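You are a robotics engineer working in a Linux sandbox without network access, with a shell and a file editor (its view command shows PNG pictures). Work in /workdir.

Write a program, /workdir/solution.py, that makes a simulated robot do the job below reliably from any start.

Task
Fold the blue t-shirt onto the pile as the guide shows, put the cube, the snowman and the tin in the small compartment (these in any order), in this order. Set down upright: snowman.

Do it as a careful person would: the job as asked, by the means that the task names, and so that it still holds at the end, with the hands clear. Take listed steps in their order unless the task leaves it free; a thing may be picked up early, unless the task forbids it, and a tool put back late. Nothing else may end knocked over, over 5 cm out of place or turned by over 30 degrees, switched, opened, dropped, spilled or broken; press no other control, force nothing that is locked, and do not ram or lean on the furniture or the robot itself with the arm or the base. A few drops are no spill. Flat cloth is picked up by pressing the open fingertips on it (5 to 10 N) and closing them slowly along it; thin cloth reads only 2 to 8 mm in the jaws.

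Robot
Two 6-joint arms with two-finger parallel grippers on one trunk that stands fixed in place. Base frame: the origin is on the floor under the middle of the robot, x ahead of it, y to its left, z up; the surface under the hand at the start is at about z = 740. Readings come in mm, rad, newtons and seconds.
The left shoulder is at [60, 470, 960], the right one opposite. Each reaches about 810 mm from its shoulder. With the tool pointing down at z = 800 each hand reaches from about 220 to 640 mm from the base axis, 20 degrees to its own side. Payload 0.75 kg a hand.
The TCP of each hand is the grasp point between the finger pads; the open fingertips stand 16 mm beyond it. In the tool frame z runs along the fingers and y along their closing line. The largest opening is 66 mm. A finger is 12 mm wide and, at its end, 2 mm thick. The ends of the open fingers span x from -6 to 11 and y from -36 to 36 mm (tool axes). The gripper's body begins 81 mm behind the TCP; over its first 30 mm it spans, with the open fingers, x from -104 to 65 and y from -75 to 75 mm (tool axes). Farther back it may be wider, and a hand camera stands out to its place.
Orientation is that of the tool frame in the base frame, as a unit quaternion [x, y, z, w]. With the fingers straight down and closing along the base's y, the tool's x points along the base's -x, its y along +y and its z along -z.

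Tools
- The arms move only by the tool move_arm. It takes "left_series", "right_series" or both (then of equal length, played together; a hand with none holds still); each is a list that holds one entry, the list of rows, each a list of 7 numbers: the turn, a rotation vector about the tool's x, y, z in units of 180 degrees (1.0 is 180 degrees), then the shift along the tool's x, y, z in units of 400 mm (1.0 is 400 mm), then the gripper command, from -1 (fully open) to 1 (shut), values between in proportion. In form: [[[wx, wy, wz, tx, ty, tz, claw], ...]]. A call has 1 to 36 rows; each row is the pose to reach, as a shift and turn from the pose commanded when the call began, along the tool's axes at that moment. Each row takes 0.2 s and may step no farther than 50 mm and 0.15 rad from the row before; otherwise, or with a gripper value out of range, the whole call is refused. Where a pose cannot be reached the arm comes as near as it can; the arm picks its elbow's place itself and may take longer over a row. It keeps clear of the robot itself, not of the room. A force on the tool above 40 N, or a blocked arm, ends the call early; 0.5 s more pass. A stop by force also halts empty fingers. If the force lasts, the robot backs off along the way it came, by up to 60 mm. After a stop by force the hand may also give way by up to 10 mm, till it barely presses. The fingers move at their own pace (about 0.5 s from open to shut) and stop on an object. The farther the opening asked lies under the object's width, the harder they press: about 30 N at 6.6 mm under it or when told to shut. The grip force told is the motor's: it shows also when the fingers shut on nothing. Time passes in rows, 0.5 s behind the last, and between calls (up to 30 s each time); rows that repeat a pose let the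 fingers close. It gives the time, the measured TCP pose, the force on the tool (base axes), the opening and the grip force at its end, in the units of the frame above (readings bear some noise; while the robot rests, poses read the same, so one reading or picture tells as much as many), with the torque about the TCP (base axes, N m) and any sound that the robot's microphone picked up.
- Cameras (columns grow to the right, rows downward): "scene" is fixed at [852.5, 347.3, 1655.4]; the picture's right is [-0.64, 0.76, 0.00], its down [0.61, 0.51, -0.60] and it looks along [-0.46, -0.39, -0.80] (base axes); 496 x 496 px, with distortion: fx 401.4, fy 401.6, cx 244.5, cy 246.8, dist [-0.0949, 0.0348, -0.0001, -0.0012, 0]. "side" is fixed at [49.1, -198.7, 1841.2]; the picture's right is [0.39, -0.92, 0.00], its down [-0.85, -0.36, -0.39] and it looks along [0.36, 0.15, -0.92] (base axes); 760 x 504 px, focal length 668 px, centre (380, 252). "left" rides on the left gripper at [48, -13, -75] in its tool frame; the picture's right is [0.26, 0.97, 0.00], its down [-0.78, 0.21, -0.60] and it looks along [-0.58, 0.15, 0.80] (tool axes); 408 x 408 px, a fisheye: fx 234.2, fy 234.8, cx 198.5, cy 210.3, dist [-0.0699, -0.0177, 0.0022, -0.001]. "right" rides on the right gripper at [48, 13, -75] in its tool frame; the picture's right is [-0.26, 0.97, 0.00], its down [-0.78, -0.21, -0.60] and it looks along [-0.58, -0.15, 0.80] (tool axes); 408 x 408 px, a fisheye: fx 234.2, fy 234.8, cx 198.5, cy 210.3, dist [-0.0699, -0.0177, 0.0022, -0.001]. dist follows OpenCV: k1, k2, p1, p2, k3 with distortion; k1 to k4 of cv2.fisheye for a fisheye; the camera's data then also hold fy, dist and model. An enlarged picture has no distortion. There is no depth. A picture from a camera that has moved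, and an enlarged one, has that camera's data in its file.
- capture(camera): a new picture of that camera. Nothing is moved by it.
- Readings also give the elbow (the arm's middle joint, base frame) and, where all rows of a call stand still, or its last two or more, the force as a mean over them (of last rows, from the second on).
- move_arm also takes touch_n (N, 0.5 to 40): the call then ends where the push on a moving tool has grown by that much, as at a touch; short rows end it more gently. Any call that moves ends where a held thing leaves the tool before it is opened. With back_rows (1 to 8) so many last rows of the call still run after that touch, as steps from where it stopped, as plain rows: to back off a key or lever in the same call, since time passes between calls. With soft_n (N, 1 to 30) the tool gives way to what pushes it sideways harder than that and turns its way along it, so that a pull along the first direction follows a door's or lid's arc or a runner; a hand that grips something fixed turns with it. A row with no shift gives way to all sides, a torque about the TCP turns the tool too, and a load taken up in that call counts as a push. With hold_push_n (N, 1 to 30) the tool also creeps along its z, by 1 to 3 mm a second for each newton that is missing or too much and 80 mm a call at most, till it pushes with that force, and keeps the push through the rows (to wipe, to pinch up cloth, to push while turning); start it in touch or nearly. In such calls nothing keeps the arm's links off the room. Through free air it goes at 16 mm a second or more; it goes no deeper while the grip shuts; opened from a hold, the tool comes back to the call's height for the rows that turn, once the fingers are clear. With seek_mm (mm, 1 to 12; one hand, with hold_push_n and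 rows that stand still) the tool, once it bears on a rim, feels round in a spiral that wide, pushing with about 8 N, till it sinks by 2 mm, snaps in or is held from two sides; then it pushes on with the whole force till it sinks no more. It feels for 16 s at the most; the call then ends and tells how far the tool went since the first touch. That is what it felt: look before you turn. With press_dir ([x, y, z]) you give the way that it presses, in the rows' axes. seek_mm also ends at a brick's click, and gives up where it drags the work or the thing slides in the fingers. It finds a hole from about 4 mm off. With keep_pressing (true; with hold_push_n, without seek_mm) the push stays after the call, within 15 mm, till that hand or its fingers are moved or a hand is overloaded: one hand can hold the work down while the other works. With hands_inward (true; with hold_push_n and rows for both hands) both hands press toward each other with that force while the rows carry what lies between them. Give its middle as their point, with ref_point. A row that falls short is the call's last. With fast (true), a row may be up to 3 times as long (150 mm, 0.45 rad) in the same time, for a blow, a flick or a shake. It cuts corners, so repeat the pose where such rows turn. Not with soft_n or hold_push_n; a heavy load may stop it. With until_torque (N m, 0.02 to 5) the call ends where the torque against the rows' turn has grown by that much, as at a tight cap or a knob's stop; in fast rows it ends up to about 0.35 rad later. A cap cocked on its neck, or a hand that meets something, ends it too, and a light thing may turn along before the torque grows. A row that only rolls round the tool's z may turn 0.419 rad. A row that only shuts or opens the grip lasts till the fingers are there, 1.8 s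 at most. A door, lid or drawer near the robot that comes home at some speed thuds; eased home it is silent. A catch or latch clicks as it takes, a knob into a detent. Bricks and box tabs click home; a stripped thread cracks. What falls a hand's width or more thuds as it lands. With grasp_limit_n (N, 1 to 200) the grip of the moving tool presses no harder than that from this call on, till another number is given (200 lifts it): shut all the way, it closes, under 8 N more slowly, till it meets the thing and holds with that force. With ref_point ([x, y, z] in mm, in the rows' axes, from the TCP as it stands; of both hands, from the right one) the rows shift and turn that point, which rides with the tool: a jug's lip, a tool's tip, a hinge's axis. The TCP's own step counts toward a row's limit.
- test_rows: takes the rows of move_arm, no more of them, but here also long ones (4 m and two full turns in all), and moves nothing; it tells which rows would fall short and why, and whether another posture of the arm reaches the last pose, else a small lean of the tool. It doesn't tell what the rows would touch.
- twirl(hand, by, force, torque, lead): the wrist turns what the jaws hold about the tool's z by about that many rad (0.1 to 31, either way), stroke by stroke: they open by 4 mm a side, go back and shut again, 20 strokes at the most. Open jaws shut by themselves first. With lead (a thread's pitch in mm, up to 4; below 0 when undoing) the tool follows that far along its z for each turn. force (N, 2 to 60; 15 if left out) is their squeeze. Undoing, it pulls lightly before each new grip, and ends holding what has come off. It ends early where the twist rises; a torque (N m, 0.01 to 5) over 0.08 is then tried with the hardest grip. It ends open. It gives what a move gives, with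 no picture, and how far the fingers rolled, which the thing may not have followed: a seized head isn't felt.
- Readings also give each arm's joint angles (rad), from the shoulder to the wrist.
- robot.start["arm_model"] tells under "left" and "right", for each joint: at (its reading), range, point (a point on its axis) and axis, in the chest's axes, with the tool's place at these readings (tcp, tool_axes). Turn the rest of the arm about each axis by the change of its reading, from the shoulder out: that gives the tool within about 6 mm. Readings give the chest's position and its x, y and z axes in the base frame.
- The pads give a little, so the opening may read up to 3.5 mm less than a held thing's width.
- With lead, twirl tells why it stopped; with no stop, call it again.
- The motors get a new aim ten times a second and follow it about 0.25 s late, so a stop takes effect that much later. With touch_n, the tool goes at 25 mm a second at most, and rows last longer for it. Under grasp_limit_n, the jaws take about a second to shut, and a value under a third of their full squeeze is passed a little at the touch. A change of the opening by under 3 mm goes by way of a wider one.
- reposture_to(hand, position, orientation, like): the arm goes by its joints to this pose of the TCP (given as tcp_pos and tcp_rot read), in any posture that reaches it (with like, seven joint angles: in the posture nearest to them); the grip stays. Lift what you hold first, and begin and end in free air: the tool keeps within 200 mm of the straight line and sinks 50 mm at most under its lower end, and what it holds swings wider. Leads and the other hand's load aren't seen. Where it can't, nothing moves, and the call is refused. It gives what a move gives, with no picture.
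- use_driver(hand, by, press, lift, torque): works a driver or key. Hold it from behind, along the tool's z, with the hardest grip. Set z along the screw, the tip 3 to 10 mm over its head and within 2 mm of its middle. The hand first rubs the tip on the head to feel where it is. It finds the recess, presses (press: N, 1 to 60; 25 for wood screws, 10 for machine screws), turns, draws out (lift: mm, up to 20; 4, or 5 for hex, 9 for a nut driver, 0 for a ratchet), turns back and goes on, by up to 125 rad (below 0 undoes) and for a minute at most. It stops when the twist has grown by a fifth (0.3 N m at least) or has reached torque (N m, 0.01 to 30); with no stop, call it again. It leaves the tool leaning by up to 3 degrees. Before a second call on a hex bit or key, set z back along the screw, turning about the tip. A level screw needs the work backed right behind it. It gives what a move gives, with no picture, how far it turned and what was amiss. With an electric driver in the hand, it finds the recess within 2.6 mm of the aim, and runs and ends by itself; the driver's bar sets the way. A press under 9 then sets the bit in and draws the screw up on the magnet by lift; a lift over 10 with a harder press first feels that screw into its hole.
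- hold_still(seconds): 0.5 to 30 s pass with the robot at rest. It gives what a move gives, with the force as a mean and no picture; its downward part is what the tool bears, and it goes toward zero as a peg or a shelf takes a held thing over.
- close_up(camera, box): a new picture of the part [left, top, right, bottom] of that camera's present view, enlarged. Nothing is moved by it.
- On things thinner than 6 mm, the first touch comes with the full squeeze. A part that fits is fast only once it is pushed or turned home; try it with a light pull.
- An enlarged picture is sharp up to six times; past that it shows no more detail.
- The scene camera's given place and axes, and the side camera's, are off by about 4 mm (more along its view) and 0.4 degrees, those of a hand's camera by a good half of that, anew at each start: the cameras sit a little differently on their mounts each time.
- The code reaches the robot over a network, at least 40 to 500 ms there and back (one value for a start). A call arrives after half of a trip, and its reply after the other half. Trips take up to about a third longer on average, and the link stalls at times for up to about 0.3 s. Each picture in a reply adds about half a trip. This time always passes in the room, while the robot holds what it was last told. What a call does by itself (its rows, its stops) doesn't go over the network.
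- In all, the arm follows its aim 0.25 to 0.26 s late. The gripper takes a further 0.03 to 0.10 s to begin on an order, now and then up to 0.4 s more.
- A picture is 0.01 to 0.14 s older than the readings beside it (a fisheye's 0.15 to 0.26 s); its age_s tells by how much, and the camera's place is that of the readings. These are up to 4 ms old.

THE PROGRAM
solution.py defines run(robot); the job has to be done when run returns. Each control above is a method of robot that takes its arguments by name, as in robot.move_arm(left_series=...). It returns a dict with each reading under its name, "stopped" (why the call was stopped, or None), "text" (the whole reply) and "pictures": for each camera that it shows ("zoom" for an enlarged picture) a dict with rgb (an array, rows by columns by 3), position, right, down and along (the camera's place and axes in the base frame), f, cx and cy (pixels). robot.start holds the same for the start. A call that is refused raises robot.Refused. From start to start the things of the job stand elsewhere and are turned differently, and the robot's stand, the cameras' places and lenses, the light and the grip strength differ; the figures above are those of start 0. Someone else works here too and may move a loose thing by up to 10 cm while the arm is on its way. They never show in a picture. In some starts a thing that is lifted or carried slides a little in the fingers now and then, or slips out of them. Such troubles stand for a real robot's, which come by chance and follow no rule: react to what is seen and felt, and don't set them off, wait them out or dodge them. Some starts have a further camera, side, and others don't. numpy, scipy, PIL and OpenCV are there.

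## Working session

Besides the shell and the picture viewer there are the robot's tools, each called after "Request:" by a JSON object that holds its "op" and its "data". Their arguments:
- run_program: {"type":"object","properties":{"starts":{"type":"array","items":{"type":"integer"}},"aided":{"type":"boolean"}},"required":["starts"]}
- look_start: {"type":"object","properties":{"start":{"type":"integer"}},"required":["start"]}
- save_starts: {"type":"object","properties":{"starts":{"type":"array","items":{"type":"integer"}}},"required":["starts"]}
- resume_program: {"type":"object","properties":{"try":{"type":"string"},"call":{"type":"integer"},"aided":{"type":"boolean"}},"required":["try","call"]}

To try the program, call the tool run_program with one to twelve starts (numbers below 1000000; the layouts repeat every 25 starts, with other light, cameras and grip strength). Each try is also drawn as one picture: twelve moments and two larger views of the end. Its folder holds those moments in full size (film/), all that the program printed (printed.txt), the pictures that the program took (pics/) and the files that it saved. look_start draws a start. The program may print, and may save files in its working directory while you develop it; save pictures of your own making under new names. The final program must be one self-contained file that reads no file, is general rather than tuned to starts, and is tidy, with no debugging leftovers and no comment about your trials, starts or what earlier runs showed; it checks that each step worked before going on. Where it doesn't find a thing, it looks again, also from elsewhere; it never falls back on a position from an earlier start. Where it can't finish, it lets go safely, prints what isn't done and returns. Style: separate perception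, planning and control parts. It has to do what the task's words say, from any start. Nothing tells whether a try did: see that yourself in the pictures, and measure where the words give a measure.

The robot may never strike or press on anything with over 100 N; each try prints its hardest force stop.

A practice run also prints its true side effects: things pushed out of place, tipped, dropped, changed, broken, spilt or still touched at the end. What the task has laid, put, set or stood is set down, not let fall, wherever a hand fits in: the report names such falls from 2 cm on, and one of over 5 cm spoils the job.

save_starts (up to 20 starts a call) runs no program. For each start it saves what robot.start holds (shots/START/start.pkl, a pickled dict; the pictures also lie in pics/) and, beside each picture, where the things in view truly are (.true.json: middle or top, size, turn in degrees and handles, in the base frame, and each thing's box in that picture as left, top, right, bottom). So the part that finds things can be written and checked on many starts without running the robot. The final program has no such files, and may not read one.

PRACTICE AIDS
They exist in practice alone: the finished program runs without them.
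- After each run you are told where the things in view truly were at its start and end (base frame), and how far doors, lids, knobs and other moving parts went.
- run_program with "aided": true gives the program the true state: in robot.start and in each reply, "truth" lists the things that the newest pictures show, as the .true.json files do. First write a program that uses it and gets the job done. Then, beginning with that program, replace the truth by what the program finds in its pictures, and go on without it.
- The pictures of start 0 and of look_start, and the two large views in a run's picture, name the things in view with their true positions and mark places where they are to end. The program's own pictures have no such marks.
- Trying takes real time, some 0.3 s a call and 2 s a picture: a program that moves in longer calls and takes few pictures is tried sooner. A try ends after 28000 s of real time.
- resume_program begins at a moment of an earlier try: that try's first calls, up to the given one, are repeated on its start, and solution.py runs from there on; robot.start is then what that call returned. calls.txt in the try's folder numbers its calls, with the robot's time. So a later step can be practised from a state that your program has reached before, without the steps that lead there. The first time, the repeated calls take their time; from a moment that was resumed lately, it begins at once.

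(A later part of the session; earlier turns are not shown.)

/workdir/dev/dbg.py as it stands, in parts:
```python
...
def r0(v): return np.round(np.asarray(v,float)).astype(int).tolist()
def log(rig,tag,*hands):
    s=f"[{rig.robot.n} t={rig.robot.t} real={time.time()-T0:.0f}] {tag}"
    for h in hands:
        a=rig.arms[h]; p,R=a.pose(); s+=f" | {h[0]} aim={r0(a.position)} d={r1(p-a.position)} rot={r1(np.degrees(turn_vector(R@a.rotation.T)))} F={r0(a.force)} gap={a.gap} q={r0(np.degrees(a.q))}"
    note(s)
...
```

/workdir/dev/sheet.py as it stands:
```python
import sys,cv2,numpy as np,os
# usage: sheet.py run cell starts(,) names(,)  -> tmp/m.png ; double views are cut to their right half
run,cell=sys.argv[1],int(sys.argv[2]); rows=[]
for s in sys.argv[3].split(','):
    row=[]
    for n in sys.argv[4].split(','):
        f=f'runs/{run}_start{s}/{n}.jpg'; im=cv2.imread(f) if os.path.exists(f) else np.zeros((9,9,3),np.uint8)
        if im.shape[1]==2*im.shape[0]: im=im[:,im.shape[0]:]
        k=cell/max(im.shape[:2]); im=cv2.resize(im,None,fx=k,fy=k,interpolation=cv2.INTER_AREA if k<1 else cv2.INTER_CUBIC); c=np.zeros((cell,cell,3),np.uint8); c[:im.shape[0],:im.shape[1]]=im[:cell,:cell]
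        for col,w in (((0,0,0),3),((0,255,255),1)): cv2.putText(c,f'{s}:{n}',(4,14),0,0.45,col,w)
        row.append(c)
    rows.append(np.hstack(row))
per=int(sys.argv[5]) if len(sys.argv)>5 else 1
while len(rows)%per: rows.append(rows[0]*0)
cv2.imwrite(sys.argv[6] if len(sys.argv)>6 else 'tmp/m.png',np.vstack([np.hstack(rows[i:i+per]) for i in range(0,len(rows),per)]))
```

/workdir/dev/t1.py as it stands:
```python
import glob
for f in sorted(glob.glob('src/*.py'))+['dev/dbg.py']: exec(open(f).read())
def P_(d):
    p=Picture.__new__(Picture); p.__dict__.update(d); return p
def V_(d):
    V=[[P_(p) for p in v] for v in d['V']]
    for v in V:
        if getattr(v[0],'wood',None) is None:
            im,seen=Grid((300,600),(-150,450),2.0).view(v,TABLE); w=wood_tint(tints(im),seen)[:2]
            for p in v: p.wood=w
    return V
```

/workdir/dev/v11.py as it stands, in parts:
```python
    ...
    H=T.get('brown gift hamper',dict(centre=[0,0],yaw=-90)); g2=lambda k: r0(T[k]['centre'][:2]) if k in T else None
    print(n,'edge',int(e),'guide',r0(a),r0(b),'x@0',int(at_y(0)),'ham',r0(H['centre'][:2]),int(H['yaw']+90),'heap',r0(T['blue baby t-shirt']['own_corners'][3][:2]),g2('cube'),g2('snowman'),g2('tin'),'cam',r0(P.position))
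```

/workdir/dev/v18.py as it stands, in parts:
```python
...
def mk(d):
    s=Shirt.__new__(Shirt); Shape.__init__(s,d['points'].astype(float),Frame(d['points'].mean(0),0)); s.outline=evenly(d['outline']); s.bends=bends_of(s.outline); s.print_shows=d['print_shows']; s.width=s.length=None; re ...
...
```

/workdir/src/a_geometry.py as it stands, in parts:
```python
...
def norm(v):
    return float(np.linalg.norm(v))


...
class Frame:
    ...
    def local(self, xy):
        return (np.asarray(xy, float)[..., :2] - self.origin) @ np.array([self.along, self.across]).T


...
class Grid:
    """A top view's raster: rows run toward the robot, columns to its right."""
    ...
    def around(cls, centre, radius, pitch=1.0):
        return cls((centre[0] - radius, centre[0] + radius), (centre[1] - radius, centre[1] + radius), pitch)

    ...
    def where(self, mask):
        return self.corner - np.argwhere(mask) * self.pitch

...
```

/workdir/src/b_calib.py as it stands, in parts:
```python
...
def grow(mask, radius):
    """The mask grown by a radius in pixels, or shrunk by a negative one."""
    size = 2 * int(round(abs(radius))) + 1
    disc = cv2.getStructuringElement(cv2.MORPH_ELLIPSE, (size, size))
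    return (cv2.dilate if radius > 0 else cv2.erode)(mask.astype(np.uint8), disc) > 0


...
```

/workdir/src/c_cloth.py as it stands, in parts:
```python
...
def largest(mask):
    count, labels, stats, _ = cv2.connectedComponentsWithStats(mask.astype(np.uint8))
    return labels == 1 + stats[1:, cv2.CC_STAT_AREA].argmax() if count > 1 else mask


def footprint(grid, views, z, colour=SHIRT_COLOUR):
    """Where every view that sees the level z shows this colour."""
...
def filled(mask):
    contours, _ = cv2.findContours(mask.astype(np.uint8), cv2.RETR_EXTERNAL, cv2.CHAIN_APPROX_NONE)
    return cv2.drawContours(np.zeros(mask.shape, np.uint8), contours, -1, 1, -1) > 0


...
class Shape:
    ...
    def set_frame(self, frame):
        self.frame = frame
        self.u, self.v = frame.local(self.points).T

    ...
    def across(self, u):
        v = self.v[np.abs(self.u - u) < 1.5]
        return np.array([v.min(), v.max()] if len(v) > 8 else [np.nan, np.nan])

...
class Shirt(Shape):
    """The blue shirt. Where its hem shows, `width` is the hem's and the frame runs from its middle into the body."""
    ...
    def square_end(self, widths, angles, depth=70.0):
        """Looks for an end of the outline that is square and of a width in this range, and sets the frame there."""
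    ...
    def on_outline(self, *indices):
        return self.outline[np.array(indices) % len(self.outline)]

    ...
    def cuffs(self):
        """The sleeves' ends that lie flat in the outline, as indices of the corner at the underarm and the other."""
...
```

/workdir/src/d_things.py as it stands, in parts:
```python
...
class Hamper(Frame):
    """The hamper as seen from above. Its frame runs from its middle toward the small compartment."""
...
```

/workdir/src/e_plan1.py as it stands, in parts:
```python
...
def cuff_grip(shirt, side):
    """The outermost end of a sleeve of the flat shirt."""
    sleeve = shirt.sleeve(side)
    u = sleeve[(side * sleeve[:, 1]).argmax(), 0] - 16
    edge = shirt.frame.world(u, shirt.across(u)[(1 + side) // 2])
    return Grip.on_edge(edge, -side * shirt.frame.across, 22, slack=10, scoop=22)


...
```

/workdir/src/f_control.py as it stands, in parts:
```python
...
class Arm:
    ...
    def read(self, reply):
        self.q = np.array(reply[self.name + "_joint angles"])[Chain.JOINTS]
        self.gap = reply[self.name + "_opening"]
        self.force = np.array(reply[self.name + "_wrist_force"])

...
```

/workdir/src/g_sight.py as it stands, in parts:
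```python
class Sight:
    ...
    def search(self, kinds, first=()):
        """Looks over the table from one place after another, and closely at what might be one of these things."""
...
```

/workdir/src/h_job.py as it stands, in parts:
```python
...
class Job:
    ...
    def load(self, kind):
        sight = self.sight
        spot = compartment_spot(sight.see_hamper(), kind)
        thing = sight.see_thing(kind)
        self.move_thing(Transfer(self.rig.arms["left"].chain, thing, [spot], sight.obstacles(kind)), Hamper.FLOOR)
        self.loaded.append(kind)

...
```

```bash
cd /workdir; cat dev/drags.py; python3 dev/sheet.py 020 200 120,113,106,119,114 drag0,drag1,drag2,drag3,drag4,drag5,drag6; for s in 120 113; do grep -hE "top[0-9]|pinch|!!|trailing|^way|stretch" runs/020_start$s/log.txt | sed -E 's/ d=\[[^]]*\] rot=\[[^]]*\] F=\[[^]]*\]//g; s/ q=\[[^]]*\]//g; s/ t=[0-9.]+ real=[0-9]+//; s/, /,/g' | cut -c1-170 | tail -n +4; echo; done
```

```text
exec(open('dev/t1.py').read())
import os
f='cache/drags.pkl'; C=pickle.load(open(f,'rb')) if os.path.exists(f) else {}
for run in sys.argv[1].split(','):
  for p in sorted(glob.glob(f'runs/{run}_start*/look*.pkl')):
    if p in C: continue
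    d=pickle.load(open(p,'rb')); c,r,h,hands=d['look']; C[p]=None
    if h==330:
        V=V_(d); g=Grid.around(c,170)
        try: s=Shirt(g,V)
        except Trouble: continue
        C[p]=(s.points,s.outline,g,bright(g.view(V[0],745)[0]))
pickle.dump(C,open(f,'wb')); cells=[]
for p,v in C.items():
    if v is None or p[5:8] not in sys.argv[1]: continue
    s=Shirt.__new__(Shirt); s.points,s.outline,g,im=v; s.bends=bends_of(s.outline); im=im[...,::-1].copy(); c,ok=trailing_corner(s)
    px=lambda p:(int(g.corner[1]-p[1]),int(g.corner[0]-p[0])); G_=corner_grip(s,c); d=direction(G_.closing)*18
    cv2.line(im,px(G_.point-d),px(G_.point+d),(0,255,0) if ok else (0,0,255),3); im=cv2.resize(im[60:280,120:340],(170,170),interpolation=cv2.INTER_AREA)
    cv2.putText(im,p[6:8]+':'+p[14:-4].replace('/look',':'),(2,10),0,0.4,(0,0,0),1); cells.append(im)
while len(cells)%11: cells.append(cells[0]*0)
cv2.imwrite('tmp/m.png',np.vstack([np.hstack(cells[i:i+11]) for i in range(0,len(cells),11)]))
[139] pinch yaw90/lean20 | r aim=[428,-156,745] gap=0.4
!! play: Halted('the right hand lost its hold')
[148] top2 look18 area=33964 hem=[[445,-264,741],[404,-35,741]] sl=[[444,23,744],[400,-273,741]] neck=[502,-162,742] open=0.37 top=798.0
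way: one corner
[152] pinch yaw92/lean20 | r aim=[434,24,745] gap=3.4
trailing [414,21] False
trailing [480,15] False
[165] pinch yaw-100/lean25 | l aim=[474,3,745] gap=3.0
[173] stretch 358
[181] top3 look21 area=59184 hem=[[318,186,742],[465,-15,755]] sl=[[340,-209,760],[537,75,745]] neck=[462,-128,742] open=0.66 top=771.0
way: shoulders
[185] pinch yaw24/lean0 yaw-82/lean25 | r aim=[333,-182,742] gap=2.2 | l aim=[509,29,745] gap=1.9
[191] stretch 317
[199] top4 look22 area=78834 hem=[[318,149,742],[294,-107,751]] sl=[[563,-160,758],[568,174,752]] neck=[594,3,742] open=0.85 top=768.0
way: other side
[203] pinch yaw105/lean20 | r aim=[558,-151,745] gap=3.4
trailing [324,-39] True
[216] pinch yaw-1/lean0 | r aim=[337,-39,742] gap=2.2
trailing [466,4] False
trailing [397,-31] True
[229] pinch yaw-14/lean15 | l aim=[409,-34,744] gap=6.6
[234] stretch 323
[242] top5 look26 area=45473 hem=[[376,-140,742],[448,-87,744]] sl=[[524,59,743],[332,115,769]] neck=[356,160,762] open=0.51 top=788.0
way: one corner
[246] pinch yaw131/lean20 | r aim=[414,-82,745] gap=8.8
trailing [422,-88] False
trailing [427,-76] False
[260] pinch yaw-84/lean35 | l aim=[426,-89,747] gap=2.9
[262] stretch 271
[270] top6 look29 area=49119 hem=[[356,-150,743],[334,-172,745]] sl=[[492,-133,741],[326,136,746]] neck=[481,59,761] open=0.54 top=777.0
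way: one corner
[274] pinch yaw-44/lean20 | r aim=[499,-100,745] gap=6.1
!! drag_out: RuntimeError('too many rounds')

way: one corner
[183] pinch yaw92/lean20 | r aim=[409,-165,745] gap=0.3
[183] pinch yaw92/lean20 | r aim=[409,-165,745] gap=0.3
!! play: Halted('the right hand lost its hold')
[192] top2 look25 area=31230 hem=[[449,-233,742],[404,-22,742]] sl=[[426,36,746],[430,-294,744]] neck=[482,-139,742] open=0.34 top=826.0
way: one corner
[196] pinch yaw98/lean20 | r aim=[400,27,745] gap=4.2
trailing [375,4] False
trailing [403,33] False
[209] pinch yaw-114/lean0 | l aim=[398,21,742] gap=3.1
[218] stretch 371
[226] top3 look28 area=58807 hem=[[309,199,752],[447,-12,755]] sl=[[326,-218,756],[527,73,743]] neck=[447,-127,742] open=0.64 top=768.0
way: shoulders
[230] pinch yaw26/lean0 yaw-87/lean20 | r aim=[321,-175,742] gap=0.8 | l aim=[483,20,745] gap=2.0
[237] stretch 319
[245] top4 look29 area=78898 hem=[[276,139,743],[292,-115,752]] sl=[[547,-192,750],[543,198,741]] neck=[527,10,743] open=0.84 top=774.0
way: other side
[249] pinch yaw20/lean20 | r aim=[488,-147,745] gap=2.2
trailing [325,-23] True
[262] pinch yaw-11/lean0 | r aim=[338,-26,742] gap=2.8
trailing [420,-65] True
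[271] pinch yaw-69/lean25 | l aim=[425,-77,745] gap=2.0
[278] stretch 341
[286] top5 look32 area=62436 hem=[[527,-187,742],[521,50,742]] sl=[[311,178,747],[335,-141,741]] neck=[390,5,746] open=0.69 top=771.0
way: folded shoulders
[290] pinch yaw58/lean0 yaw-119/lean0 | r aim=[308,-148,742] gap=4.8 | l aim=[334,127,742] gap=3.1
[296] stretch 315
[304] top6 look33 area=54811 hem=[[407,-147,748],[406,102,750]] sl=[[493,192,749],[500,-145,746]] neck=[597,22,742] open=0.6 top=772.0
way: shoulders
[308] pinch yaw70/lean10 yaw-66/lean10 | r aim=[542,-110,743] gap=2.5 | l aim=[528,107,743] gap=3.4
[312] stretch 249
!! see_shirt: RuntimeError('too many rounds')
```

View /workdir/tmp/m.png

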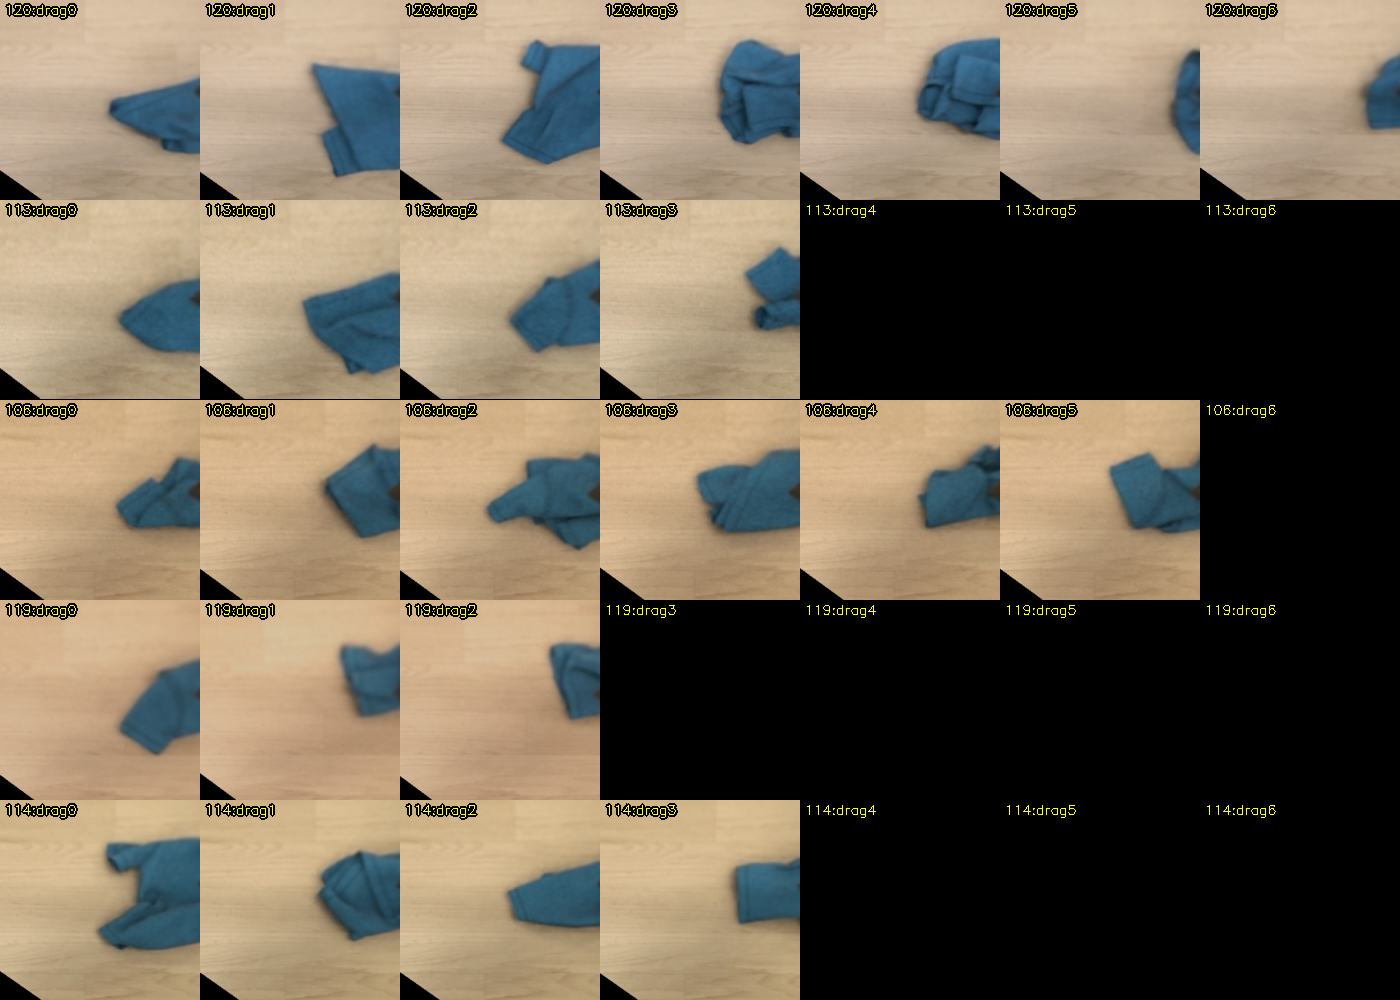

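```bash
cd /workdir; grep -hE "hamper look|slid|pinch" runs/020_start117/log.txt | sed -E 's/ d=\[[^]]*\] rot=\[[^]]*\] F=\[[^]]*\]//g; s/ q=\[[^]]*\]//g; s/, /,/g' | tail -8 | cut -c1-170; grep -hE "hamper look|slid" runs/020_start104/log.txt | tail -12 | cut -c1-150; python3 - <<'EOF'
import cv2,numpy as np,re
cells=[]
def add(f,crop=None):
    im=cv2.imread('/workdir/runs/020_start'+f+'.jpg')
    if crop: im=im[crop[0]:crop[1],crop[2]:crop[3]]
    k=260/max(im.shape[:2]); im=cv2.resize(im,None,fx=k,fy=k,interpolation=cv2.INTER_CUBIC); c=np.zeros((260,260,3),np.uint8); c[:im.shape[0],:im.shape[1]]=im[:260,:260]; cv2.putText(c,f,(3,12),0,0.45,(0,255,255),1); cells.append(c)
for s in (104,115,119,121,122,124): add(f'{s}/laid0')
for s in (104,115,119,121,122,124): add(f'{s}/pile0')
add('117/laid0')
for k in (4,5,6,7): add(f'106/top{k}',(80,500,80,500))
add('114/top7',(80,500,80,500))
cv2.imwrite('/workdir/tmp/m.png',np.vstack([np.hstack(cells[i:i+6]) for i in range(0,18,6)]))
EOF
```

```text
[242 t=488.6 real=1281] pinch yaw-1/lean22 | l aim=[503,168,746] gap=2.2
[254 t=510.8 real=1395] pinch yaw-1/lean22 | r aim=[500,-168,742] gap=2.6
[266 t=535.9 real=1531] pinch yaw52/lean40 yaw-58/lean40 | r aim=[591,-36,747] gap=2.6 | l aim=[594,46,747] gap=1.9
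[278 t=558.0 real=1650] hamper look33 [459,-415,7] c=0.30 true=([456,-397,752],-82.0,0)
[284 t=586.5 real=1696] slid [372,-228,180]
[287 t=590.5 real=1702] hamper look34 [386,-226,178] c=0.32 true=([384,-213,752],89.0,0)
[296 t=607.1 real=1737] pinch yaw-1/lean30 yaw-1/lean30 | r aim=[289,-51,742] gap=6.4 | l aim=[292,39,742] gap=8.0
[303 t=630.9 real=2070] hamper look36 [417,-208,179] c=0.32 true=([414,-191,752],89.0,0)
[301 t=493.4 real=1890] slid [454, 0, 180]
[307 t=500.1 real=1900] hamper look37 [545, -1, -3] c=0.27 true=([544, 2, 752], -91.0, 0)
[310 t=503.0 real=1905] hamper look38 [546, -1, -3] c=0.28 true=([544, 2, 752], -91.0, 0)
[319 t=520.9 real=1991] hamper look39 [545, -2, -2] c=0.25 true=([544, 2, 752], -91.0, 0)
    slide_hamper(self.rig, hamper, poses)
  File "solution.py", line 1777, in slide_hamper
[328 t=539.3 real=2064] hamper look40 [546, 0, -3] c=0.26 true=([544, 2, 752], -91.0, 0)
[337 t=553.8 real=2164] hamper look41 [548, 10, -1] c=0.22 true=([548, 14, 752], -91.0, 0)
[345 t=567.5 real=2232] hamper look42 [545, 3, -1] c=0.21 true=([545, 11, 752], -91.0, 0)
[354 t=583.0 real=2290] hamper look43 [541, 9, -5] c=0.23 true=([539, 11, 752], -92.0, 0)
    slide_hamper(self.rig, hamper, poses)
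  File "solution.py", line 1777, in slide_hamper
```

View /workdir/tmp/m.png

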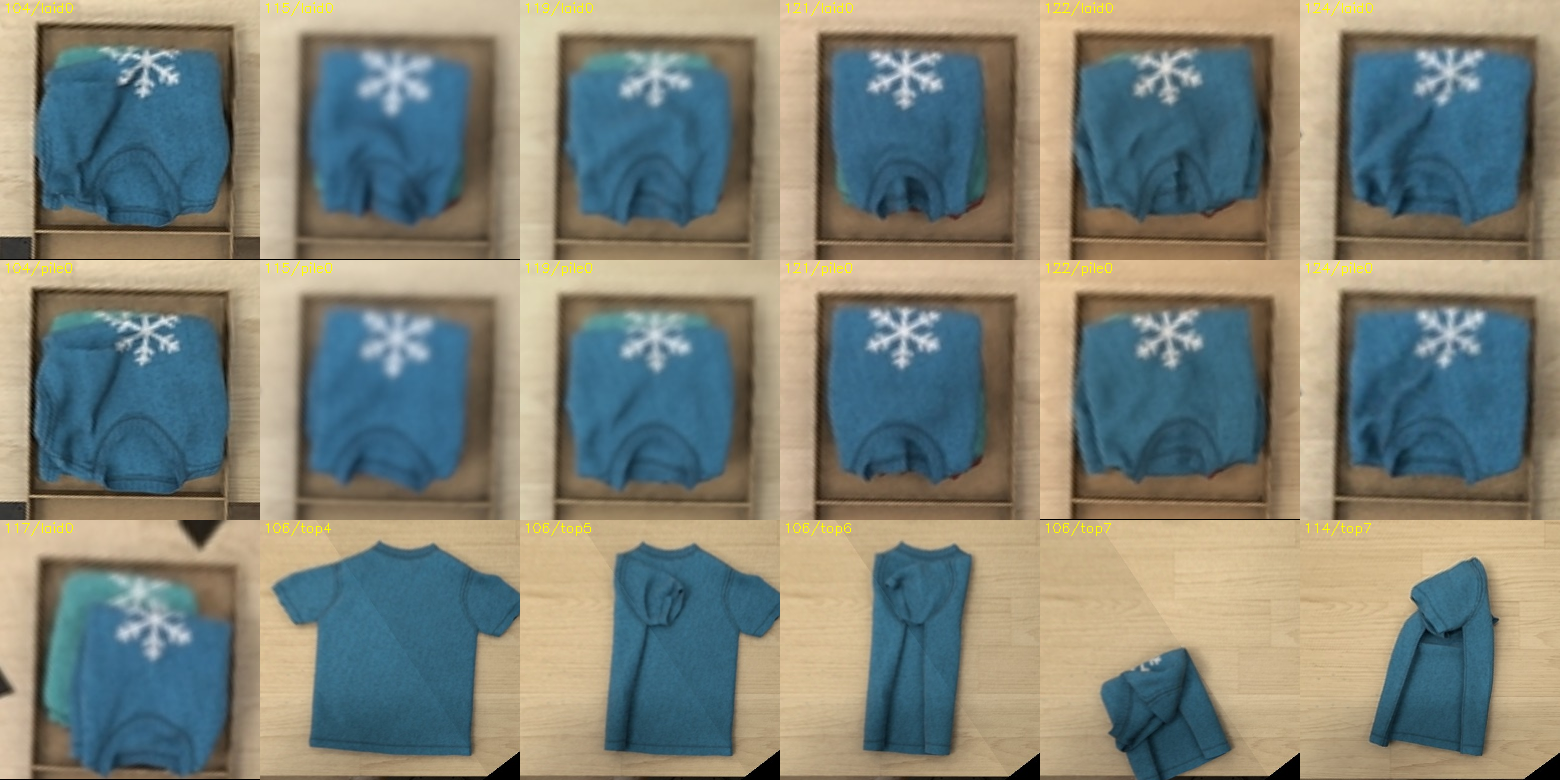

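```bash
cd /workdir; cat > dev/v22.py <<'EOF'
exec(open('dev/t1.py').read()); import re
f='cache/shirts20.pkl'; C=pickle.load(open(f,'rb')) if os.path.exists(f) else {}
def shirt(d,k):
    p=f'{d}/look{int(k):03d}.pkl'
    if p not in C:
        D=pickle.load(open(p,'rb')); C[p]=Shirt(Grid.around(D['look'][0],290),V_(D)).__dict__
    s=Shirt.__new__(Shirt); s.__dict__.update(C[p]); return s
for d in sorted(sum([glob.glob(f'runs/{r}_start*') for r in sys.argv[1].split(',')],[])):
    L=open(d+'/log.txt').read().split('\n'); tops=[(i,re.search(r'look(\d+)',l).group(1)) for i,l in enumerate(L) if re.search(r'\] top\d+',l)]
    if any('hem first' in l for l in L): continue
    var=[l for l in L if l.startswith('variant')]
    fi=[i for i,l in enumerate(L) if l.startswith('fold_in')]
    if len(fi)<2 or 'left cuff' not in L[fi[0]] or 'right cuff' not in L[fi[1]]: continue
    s=shirt(d,[k for i,k in tops if i<fi[0]][-1]); s.square_end((222,278),range(-20,21)); out=[]
    for side,i0 in zip((1,-1),fi):
        g=cuff_grip(s,side); e=s.frame.local(g.end); a=shirt(d,[k for i,k in tops if i>i0][0]); a.set_frame(s.frame)
        gap=re.search(r'gap=([\d.]+)',[l for l in L[i0:] if 'pinch' in l][0]).group(1)
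        out.append(f"cuff{r0([e[0],side*e[1]])} gap{gap} -> {[r0(side*a.across(u)[(1+side)//2]) for u in (20,100,180,250,300)]}")
    print(d[6:8]+d[-3:],var and var[0][9:],r0([s.width,s.length]),*out)
pickle.dump(C,open(f,'wb'))
EOF
python3 dev/v22.py 018,019,020 2>&1 | sed 's/, /,/g'
```

```text
19100 [] [258,344] cuff[232,180] gap1.9 -> [58,61,65,69,72] cuff[238,172] gap1.8 -> [69,70,70,71,74]
19104 [] [247,338] cuff[222,179] gap1.9 -> [51,57,63,68,71] cuff[231,169] gap2.3 -> [50,53,57,61,62]
19108 [] [256,331] cuff[222,180] gap1.9 -> [65,66,68,71,73] cuff[228,175] gap1.9 -> [75,69,65,65,79]
19112 [] [256,335] cuff[229,175] gap2.0 -> [61,62,62,69,74] cuff[236,173] gap1.5 -> [64,69,70,72,78]
19116 [] [256,342] cuff[231,185] gap1.5 -> [58,58,61,64,65] cuff[240,172] gap3.6 -> [82,71,68,73,81]
20104  73.0 10.0 95.0 [248,323] cuff[213,163] gap1.9 -> [90,81,71,76,65] cuff[222,174] gap1.9 -> [73,72,70,73,75]
20106  73.0 10.0 70.0 [254,336] cuff[239,174] gap1.9 -> [69,70,69,69,72] cuff[237,174] gap2.3 -> [64,67,69,71,78]
20114  73.0 10.0 70.0 [250,327] cuff[222,177] gap1.8 -> [84,81,78,78,76] cuff[226,173] gap1.4 -> [80,80,75,78,81]
20115  70.0 10.0 70.0 [256,341] cuff[233,179] gap1.8 -> [61,64,65,65,67] cuff[241,177] gap1.8 -> [63,65,66,67,69]
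20117  70.0 4.0 95.0 [257,339] cuff[229,182] gap2.2 -> [55,57,57,60,61] cuff[237,171] gap2.6 -> [79,71,61,56,53]
20119  70.0 10.0 70.0 [255,341] cuff[238,174] gap1.8 -> [75,70,71,73,73] cuff[241,179] gap1.9 -> [61,63,65,65,67]
20121  70.0 4.0 95.0 [257,336] cuff[236,176] gap6.4 -> [58,62,66,67,72] cuff[233,178] gap6.1 -> [62,62,63,68,72]
20122  73.0 10.0 70.0 [258,343] cuff[227,173] gap1.9 -> [73,71,72,79,78] cuff[242,178] gap1.9 -> [73,73,73,74,77]
20124  73.0 10.0 95.0 [251,330] cuff[218,170] gap1.7 -> [86,81,74,75,80] cuff[234,169] gap2.0 -> [74,75,76,79,84]
```

```bash
cd /workdir; for s in 106 114 124 115 122; do grep -A4 -m1 "^strip" runs/020_start$s/log.txt | sed -E 's/ rot=\[[^]]*\]//g; s/ q=\[[^]]*\]//g; s/, /,/g' | cut -c1-250 | tail -4; echo; done; n=$(grep -A1 -m1 "^strip" runs/020_start106/log.txt | tail -1 | sed -E 's/^\[([0-9]+).*/\1/'); awk -v n=$n 'NR>=n && NR<=n+6' runs/020_start106/calls.txt; ls runs/020_start106/film; grep -hE "pinch" runs/0{19,20}_start*/log.txt | grep -oE "gap=[0-9.]+" | sed 's/gap=//' | sort -n | head -40 | tr '\n' ' '
```

```text
[282 t=465.7 real=1726] pinch yaw56/lean25 yaw-54/lean35 | r aim=[579,-77,745] d=[5.0,-8.2,0.9] F=[8,3,1] gap=0.4 | l aim=[579,35,747] d=[1.2,5.4,-0.5] F=[8,-4,2] gap=3.0
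[284 t=472.2 real=1802] see_packet
[291 t=478.3 real=1812] top7 look33 area=27269 hem=[[270,-59,746],[227,22,756]] sl=[[352,10,752],[362,39,745]] neck=[349,76,774] open=0.32 top=797.0
!! see_packet: Trouble("the t-shirt does not lie folded to the pile's size")

[289 t=480.1 real=1386] pinch yaw51/lean30 yaw-54/lean45 | r aim=[593,-69,746] d=[-0.6,-7.6,-4.7] F=[8,4,0] gap=2.1 | l aim=[601,51,748] d=[-0.9,4.3,-1.5] F=[6,-2,1] gap=1.8
!! play: Halted('the left hand lost its hold')
[293 t=492.7 real=1553] free_hands
[300 t=498.2 real=1563] top7 look36 area=41296 hem=[[279,-62,756],[290,63,755]] sl=[[524,-38,784],[523,2,790]] neck=[513,-80,745] open=0.45 top=793.0

[228 t=395.9 real=1177] pinch yaw55/lean25 yaw-55/lean40 | r aim=[583,-79,745] d=[3.6,-6.8,0.9] F=[9,5,1] gap=1.7 | l aim=[588,41,747] d=[1.0,6.2,-1.8] F=[7,-5,1] gap=2.7
!! play: Halted('the right hand lost its hold')
[232 t=402.3 real=1227] free_hands
[241 t=410.1 real=1242] top6 look25 area=52528 hem=[[285,-45,748],[281,61,754]] sl=[[532,-23,754],[554,14,765]] neck=[619,-8,742] open=0.57 top=765.0

[247 t=376.9 real=997] pinch yaw56/lean40 yaw-59/lean30 | r aim=[584,-37,747] d=[2.6,-5.7,2.2] F=[7,3,3] gap=2.1 | l aim=[582,65,746] d=[1.0,6.5,1.3] F=[2,-1,3] gap=2.4
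[249 t=383.4 real=1085] see_packet
[255 t=387.2 real=1095] top6 look30 area=20039 hem=[[263,-16,746],[273,62,746]] sl=[[298,-45,755],[318,45,750]] neck=[245,13,744] open=0.27 top=773.0
packet [175,154]

[233 t=401.4 real=1095] pinch yaw62/lean30 yaw-58/lean25 | r aim=[565,-55,746] d=[3.8,-5.9,1.4] F=[9,5,1] gap=1.9 | l aim=[564,64,745] d=[3.0,5.8,4.0] F=[8,-4,2] gap=2.2
[235 t=408.4 real=1177] see_packet
[242 t=415.0 real=1191] top6 look26 area=24800 hem=[[266,-61,751],[262,73,752]] sl=[[323,-22,750],[330,17,745]] neck=[251,-4,743] open=0.31 top=778.0
packet [176,187]

282 465.7 s move_arm
283 470.2 s move_arm
284 472.2 s move_arm
285 474.7 s move_arm
286 477.2 s move_arm
287 478.3 s hold_still
288 478.5 s close_up
00_0s.png
01_24s.png
02_46s.png
03_79s.png
04_102s.png
05_135s.png
06_168s.png
07_214s.png
08_273s.png
09_389s.png
10_485s.png
11_572s.png
0.3 0.3 0.3 0.4 0.4 0.4 0.8 1.0 1.0 1.2 1.2 1.2 1.2 1.2 1.4 1.5 1.5 1.5 1.5 1.6 1.6 1.6 1.6 1.7 1.7 1.7 1.7 1.7 1.8 1.8 1.8 1.8 1.8 1.8 1.8 1.8 1.8 1.8 1.8 1.8 
```

```bash
cd /workdir; python3 - <<'EOF'
import os; os.chdir('/workdir')
exec(open('dev/t1.py').read())
import re
print([l[:120] for l in open('runs/020_start104/log.txt') if re.search('hamper look3[1-6]',l)])
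for k in (32,33,34):
    D=pickle.load(open(f'runs/020_start104/look{k:03d}.pkl','rb')); V=V_(D); c=D['look'][0]
    grid=Grid.around(c,260,2.); own,shirt=[footprint(grid,[V[-1]],784.,q) for q in (1,0)]
    for top in (own|shirt,own):
        top=filled(largest(grow(top,-2)))
        if top.sum()*4>6000: p=grid.where(top).mean(0); H=Hamper(V[-1],p); print(k,r0(c),top.sum()*4,r0(p),r0([*H.origin,H.angle]),round(H.contrast,2))
EOF
python3 dev/sheet.py 020 230 119,114,106 top6,top7,top8,top9,top10
```

```text
['[282 t=447.4 real=1615] hamper look32 [370, -223, 180] c=0.21 true=([368, -219, 752], 89.0, 0)\n', '[292 t=468.3 real=1737] hamper look34 [463, -222, -1] c=0.21 true=([368, -219, 752], 89.0, 0)\n', '[295 t=471.6 real=1742] hamper look35 [461, -221, -1] c=0.20 true=([368, -219, 752], 89.0, 0)\n']
32 [464, -221] 26412 [404, -220] [370, -223, 180] 0.21
33 [370, -223] 27064 [402, -224] [462, -221, 0] 0.21
34 [462, -221] 27268 [402, -224] [463, -222, -1] 0.21
```

View /workdir/tmp/m.png

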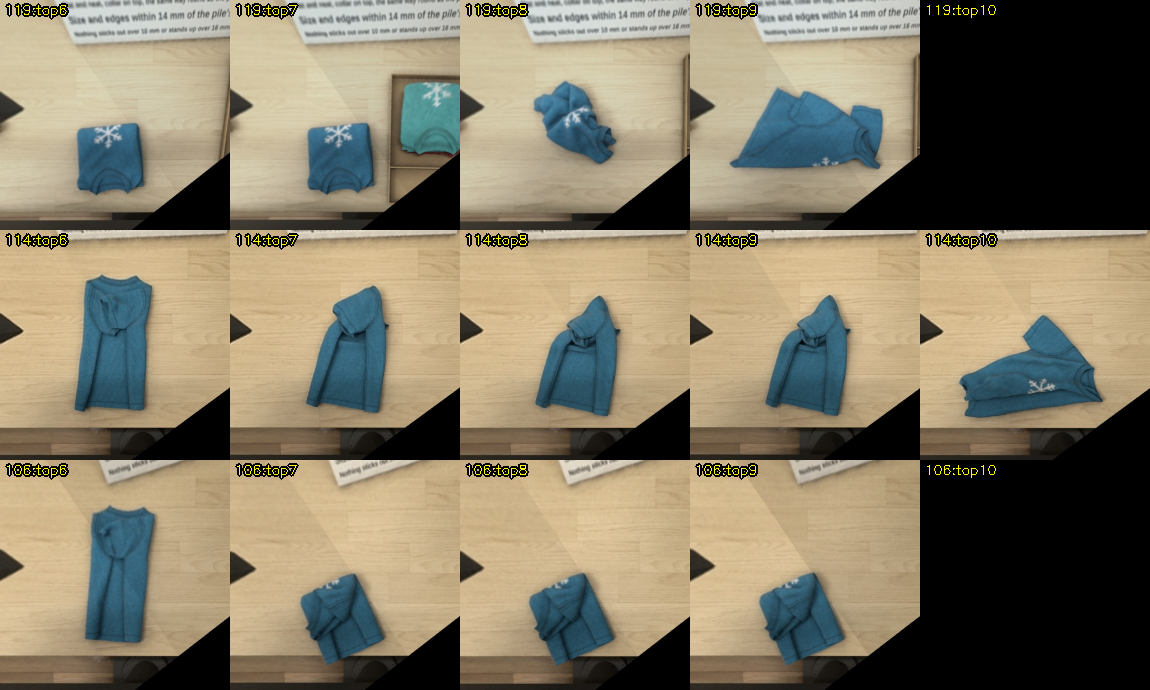

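```bash
cd /workdir; cat dev/shirts.py; ls -la cache/*.pkl | grep -v start; df -h /workdir | tail -1; head -20 dev/v18.py | cut -c1-200
```

```text
# collects Shirt outlines of runs into cache/shirts.pkl
import sys; exec(open('dev/t1.py').read())
import re
f='cache/shirts.pkl'; D=pickle.load(open(f,'rb')) if os.path.exists(f) else {}
for run in sys.argv[1:]:
    for folder in sorted(glob.glob(f'runs/{run}_start*')):
        log_=open(folder+'/log.txt').read(); items=[(n,f'{folder}/look{int(k):03d}.pkl') for n,k in re.findall(r'(top\d+) look(\d+)',log_)] or [(os.path.basename(p)[:-4],p) for p in sorted(glob.glob(folder+'/top*.pkl'))]
        for n,p in items:
            key=(run,folder.split('start')[1],n)
            if key in D: continue
            try:
                d=pickle.load(open(p,'rb')); V=V_(d); c=d['look'][0] if 'look' in d else np.array([440.,0]); s=Shirt(Grid.around(c,290),V)
                D[key]=dict(points=s.points.astype(np.float32),outline=s.outline,print_shows=s.print_shows,truth=d['things'].get('blue baby t-shirt'),offset=d.get('offset'))
            except Exception as e: print(key,e)
pickle.dump(D,open(f,'wb')); print(len(D))
-rw-r--r-- 1 agent agent       533 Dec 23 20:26 cache/20.pkl
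-rw-r--r-- 1 agent agent       533 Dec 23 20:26 cache/22.pkl
-rw-r--r-- 1 agent agent       533 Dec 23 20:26 cache/24.pkl
-rw-r--r-- 1 agent agent       533 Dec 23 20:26 cache/28.pkl
-rw-r--r-- 1 agent agent       533 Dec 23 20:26 cache/3.pkl
-rw-r--r-- 1 agent agent       533 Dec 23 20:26 cache/45.pkl
-rw-r--r-- 1 agent agent       533 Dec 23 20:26 cache/47.pkl
-rw-r--r-- 1 agent agent       533 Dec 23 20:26 cache/49.pkl
-rw-r--r-- 1 agent agent       533 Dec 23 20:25 cache/53.pkl
-rw-r--r-- 1 agent agent       533 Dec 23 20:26 cache/70.pkl
-rw-r--r-- 1 agent agent       533 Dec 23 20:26 cache/72.pkl
-rw-r--r-- 1 agent agent       533 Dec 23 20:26 cache/74.pkl
-rw-r--r-- 1 agent agent       533 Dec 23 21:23 cache/78.pkl
-rw-r--r-- 1 agent agent       533 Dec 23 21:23 cache/95.pkl
-rw-r--r-- 1 agent agent       533 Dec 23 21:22 cache/97.pkl
-rw-r--r-- 1 agent agent  98796768 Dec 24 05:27 cache/drags.pkl
-rw-r--r-- 1 agent agent 206832535 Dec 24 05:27 cache/shirts.pkl
-rw-r--r-- 1 agent agent  93981232 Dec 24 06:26 cache/shirts20.pkl
/dev/vda        252G  9.0G   73G  12% /
import sys; exec(open('dev/t1.py').read())
D=pickle.load(open('cache/shirts.pkl','rb'))
def mk(d):
    s=Shirt.__new__(Shirt); Shape.__init__(s,d['points'].astype(float),Frame(d['points'].mean(0),0)); s.outline=evenly(d['outline']); s.bends=bends_of(s.outline); s.print_shows=d['print_shows']; s.wid
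if __name__=='__main__':
  cells=[]
  for key,d in D.items():
    if key[0] not in sys.argv[1].split(',') or len(d['points'])<44000: continue
    s=mk(d); hem=s.square_end((222,278),range(0,360,2))
    if hem and s.length>318 and min(len(s.sleeve(i)) for i in (1,-1))>2600: continue
    if np.ptp(s.points[:,1])<300 or hem and abs(wrap(s.frame.angle))>150 and len(sys.argv)>2: continue
    im=np.full((170,170,3),235,np.uint8); px=lambda p:tuple(int(v) for v in (85-p[1]*0.31,85-(p[0]-440)*0.31))
    cv2.fillPoly(im,[np.array([px(p) for p in s.outline])],(200,160,110) if not s.print_shows else (170,200,170))
    for lo,up in [s.on_outline(*c) for c in s.cuffs()]: cv2.circle(im,px(lo),3,(0,140,0),-1); cv2.circle(im,px(up),3,(0,140,0),1)
    c=s.collar(); sg=sleeve_grips(s)
    for g_ in (sg or {}).values(): cv2.drawMarker(im,px(g_.point),(255,0,255),cv2.MARKER_CROSS,9)
    if c:
        for p in [*s.on_outline(*c),*[g_.point for g_ in (open_shoulder_grips(s) or {}).values()]]: cv2.circle(im,px(p),3,(0,0,255),-1)
    cv2.drawMarker(im,px(d['truth']['neck']),(0,0,0),cv2.MARKER_TILTED_CROSS,6)
    cv2.putText(im,f"{key[0][1:]}:{key[1]}:{key[2][3:]} {'H%d'%s.frame.angle if hem else ''}",(2,10),0,0.38,(0,0,0),1); cells.append(im)
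```

```bash
cd /workdir; python3 dev/shirts.py 020; cat > dev/v23.py <<'EOF'
exec(open('dev/v18.py').read().split("if __name__")[0]); import collections
res=collections.Counter(); cells=[]
for key,d in D.items():
    if not d['truth']: continue
    s=mk(d); A=len(s.points); band='small' if A<28000 else 'mid' if A<36000 else 'big' if A<70000 else 'flat'
    own=np.array(d['truth']['own_corners'])[:,:2]; cs=s.cuffs(); kinds=[]
    for lo,up in cs:
        p=s.on_outline(up)[0]; dist=np.linalg.norm(own-p,axis=1); dl=np.linalg.norm(own-s.on_outline(lo)[0],axis=1)
        k=2+dist[2:].argmin(); real=dist[k]<28; swapped=not real and dl[2:].min()<28
        if swapped: k=2+dl[2:].argmin()
        good=(up>lo)!=s.print_shows
        r='false' if not(real or swapped) else ('right' if good==(k==3) else 'wrong')+('_sw' if swapped else '')
        res[band,r]+=1; kinds.append(r)
    res[band,'looks']+=1
    if band!='flat' and any(k[:5]!='right' for k in kinds) and A>28000:
        im=np.full((150,150,3),235,np.uint8); px=lambda p:tuple(int(v) for v in (75-p[1]*0.27,75-(p[0]-440)*0.27))
        cv2.fillPoly(im,[np.array([px(p) for p in s.outline])],(200,160,110) if not s.print_shows else (170,200,170))
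        for (lo,up),r in zip(cs,kinds):
            col=(0,140,0) if r[:5]=='right' else (0,0,255) if r[:5]=='wrong' else (0,0,0); a,b=s.on_outline(lo,up); cv2.circle(im,px(a),3,col,-1); cv2.circle(im,px(b),3,col,1)
        cv2.putText(im,f"{key[0][1:]}:{key[1]}:{key[2][3:]}",(2,10),0,0.38,(0,0,0),1); cells.append(im)
for k in sorted(res): print(k,res[k],end='; ')
cells=cells[-66:]
while len(cells)%11: cells.append(cells[0]*0)
cv2.imwrite('tmp/m.png',np.vstack([np.hstack(cells[i:i+11]) for i in range(0,len(cells),11)]))
EOF
python3 dev/v23.py
```

```text
568
('big', 'false') 38; ('big', 'looks') 248; ('big', 'right') 151; ('big', 'right_sw') 3; ('big', 'wrong') 69; ('big', 'wrong_sw') 11; ('flat', 'false') 9; ('flat', 'looks') 121; ('flat', 'right') 174; ('flat', 'right_sw') 1; ('flat', 'wrong') 18; ('mid', 'false') 1; ('mid', 'looks') 7; ('mid', 'right') 6; ('mid', 'right_sw') 1; ('mid', 'wrong') 3; ('small', 'false') 177; ('small', 'looks') 192; ('small', 'right') 2; ('small', 'right_sw') 1; ('small', 'wrong') 2; ('small', 'wrong_sw') 5; 
```

View /workdir/tmp/m.png

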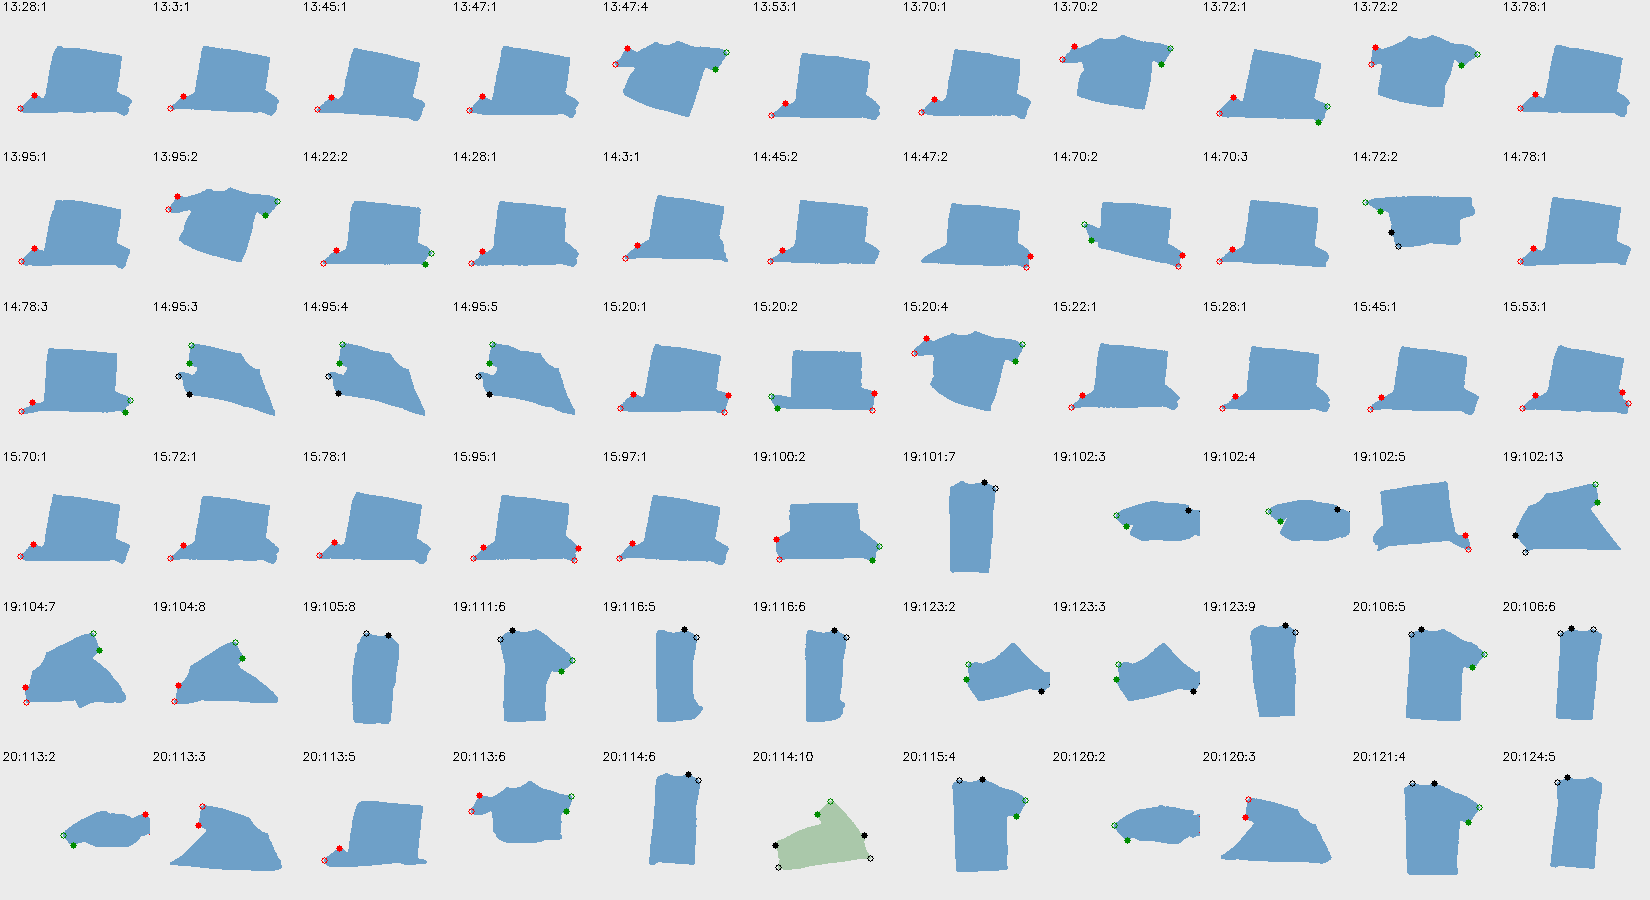

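```bash
cd /workdir; grep -h "picked" runs/0{16,17,18,19,20}_start*/log.txt | wc -l; grep -B1 -A2 "lost its hold" runs/0{16,17,18,19,20}_start*/log.txt | grep -E "picked|pinch|stretch|slid" | sed -E 's/runs\/([0-9]*)_start([0-9]*)\/log.txt/\1:\2/; s/ (d|rot|F|q|aim)=\[[^]]*\]//g; s/ t=[0-9.]+ real=[0-9]+//' | cut -c1-110; grep -hE "!! (move_thing|set_down|load|park|pick_up)" runs/0{16,17,18,19,20}_start*/log.txt | cut -c1-90 | sort | uniq -c; grep -l "left the tool" runs/0{16,17,18,19,20}_start*/calls.txt | wc -l;  grep -h "stop" runs/0{18,19,20}_start*/calls.txt | sed -E 's/^[0-9]+ [0-9.]+ s //; s/[0-9]+/N/g' | cut -c1-140 | sort | uniq -c
```

```text
165
018:118-[364] pinch yaw-0/lean22 | r gap=0.9
019:123-[188] pinch yaw-89/lean5 | l gap=5.3
020:109-[159] pinch yaw101/lean20 | r gap=0.4
020:113-[183] pinch yaw92/lean20 | r gap=0.3
020:114-[201] pinch yaw87/lean20 | r gap=1.0
020:114-[289] pinch yaw51/lean30 yaw-54/lean45 | r gap=2.1 | l gap=1.8
020:120-[139] pinch yaw90/lean20 | r gap=0.4
020:124-[228] pinch yaw55/lean25 yaw-55/lean40 | r gap=1.7 | l gap=2.7
      2 !! load: RuntimeError('too many rounds')
      1 !! load: Trouble('the cube does not stand where it was set down')
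      1 !! park: KeyError(<<run_path>.Kind object at 0x7f652102fcb0>)
      1 !! park: KeyError(<<run_path>.Kind object at 0x7fda4c633cb0>)
      1 !! park: KeyError(<<run_path>.Kind object at 0x7ff42ee33cb0>)
      3 !! park: Trouble('the cube is not in sight')
      3 !! park: Trouble('the snowman does not stand where it was set down')
     22 !! park: Trouble('the snowman is not in sight')
      2 !! park: Trouble('there is no free place for the cube')
      3 !! park: Trouble('there is no free place for the tin')
      2 !! pick_up: Trouble('the fingers missed the cube')
      4 !! pick_up: Trouble('the fingers missed the snowman')
      3 !! pick_up: Trouble('the fingers missed the tin')
0
```

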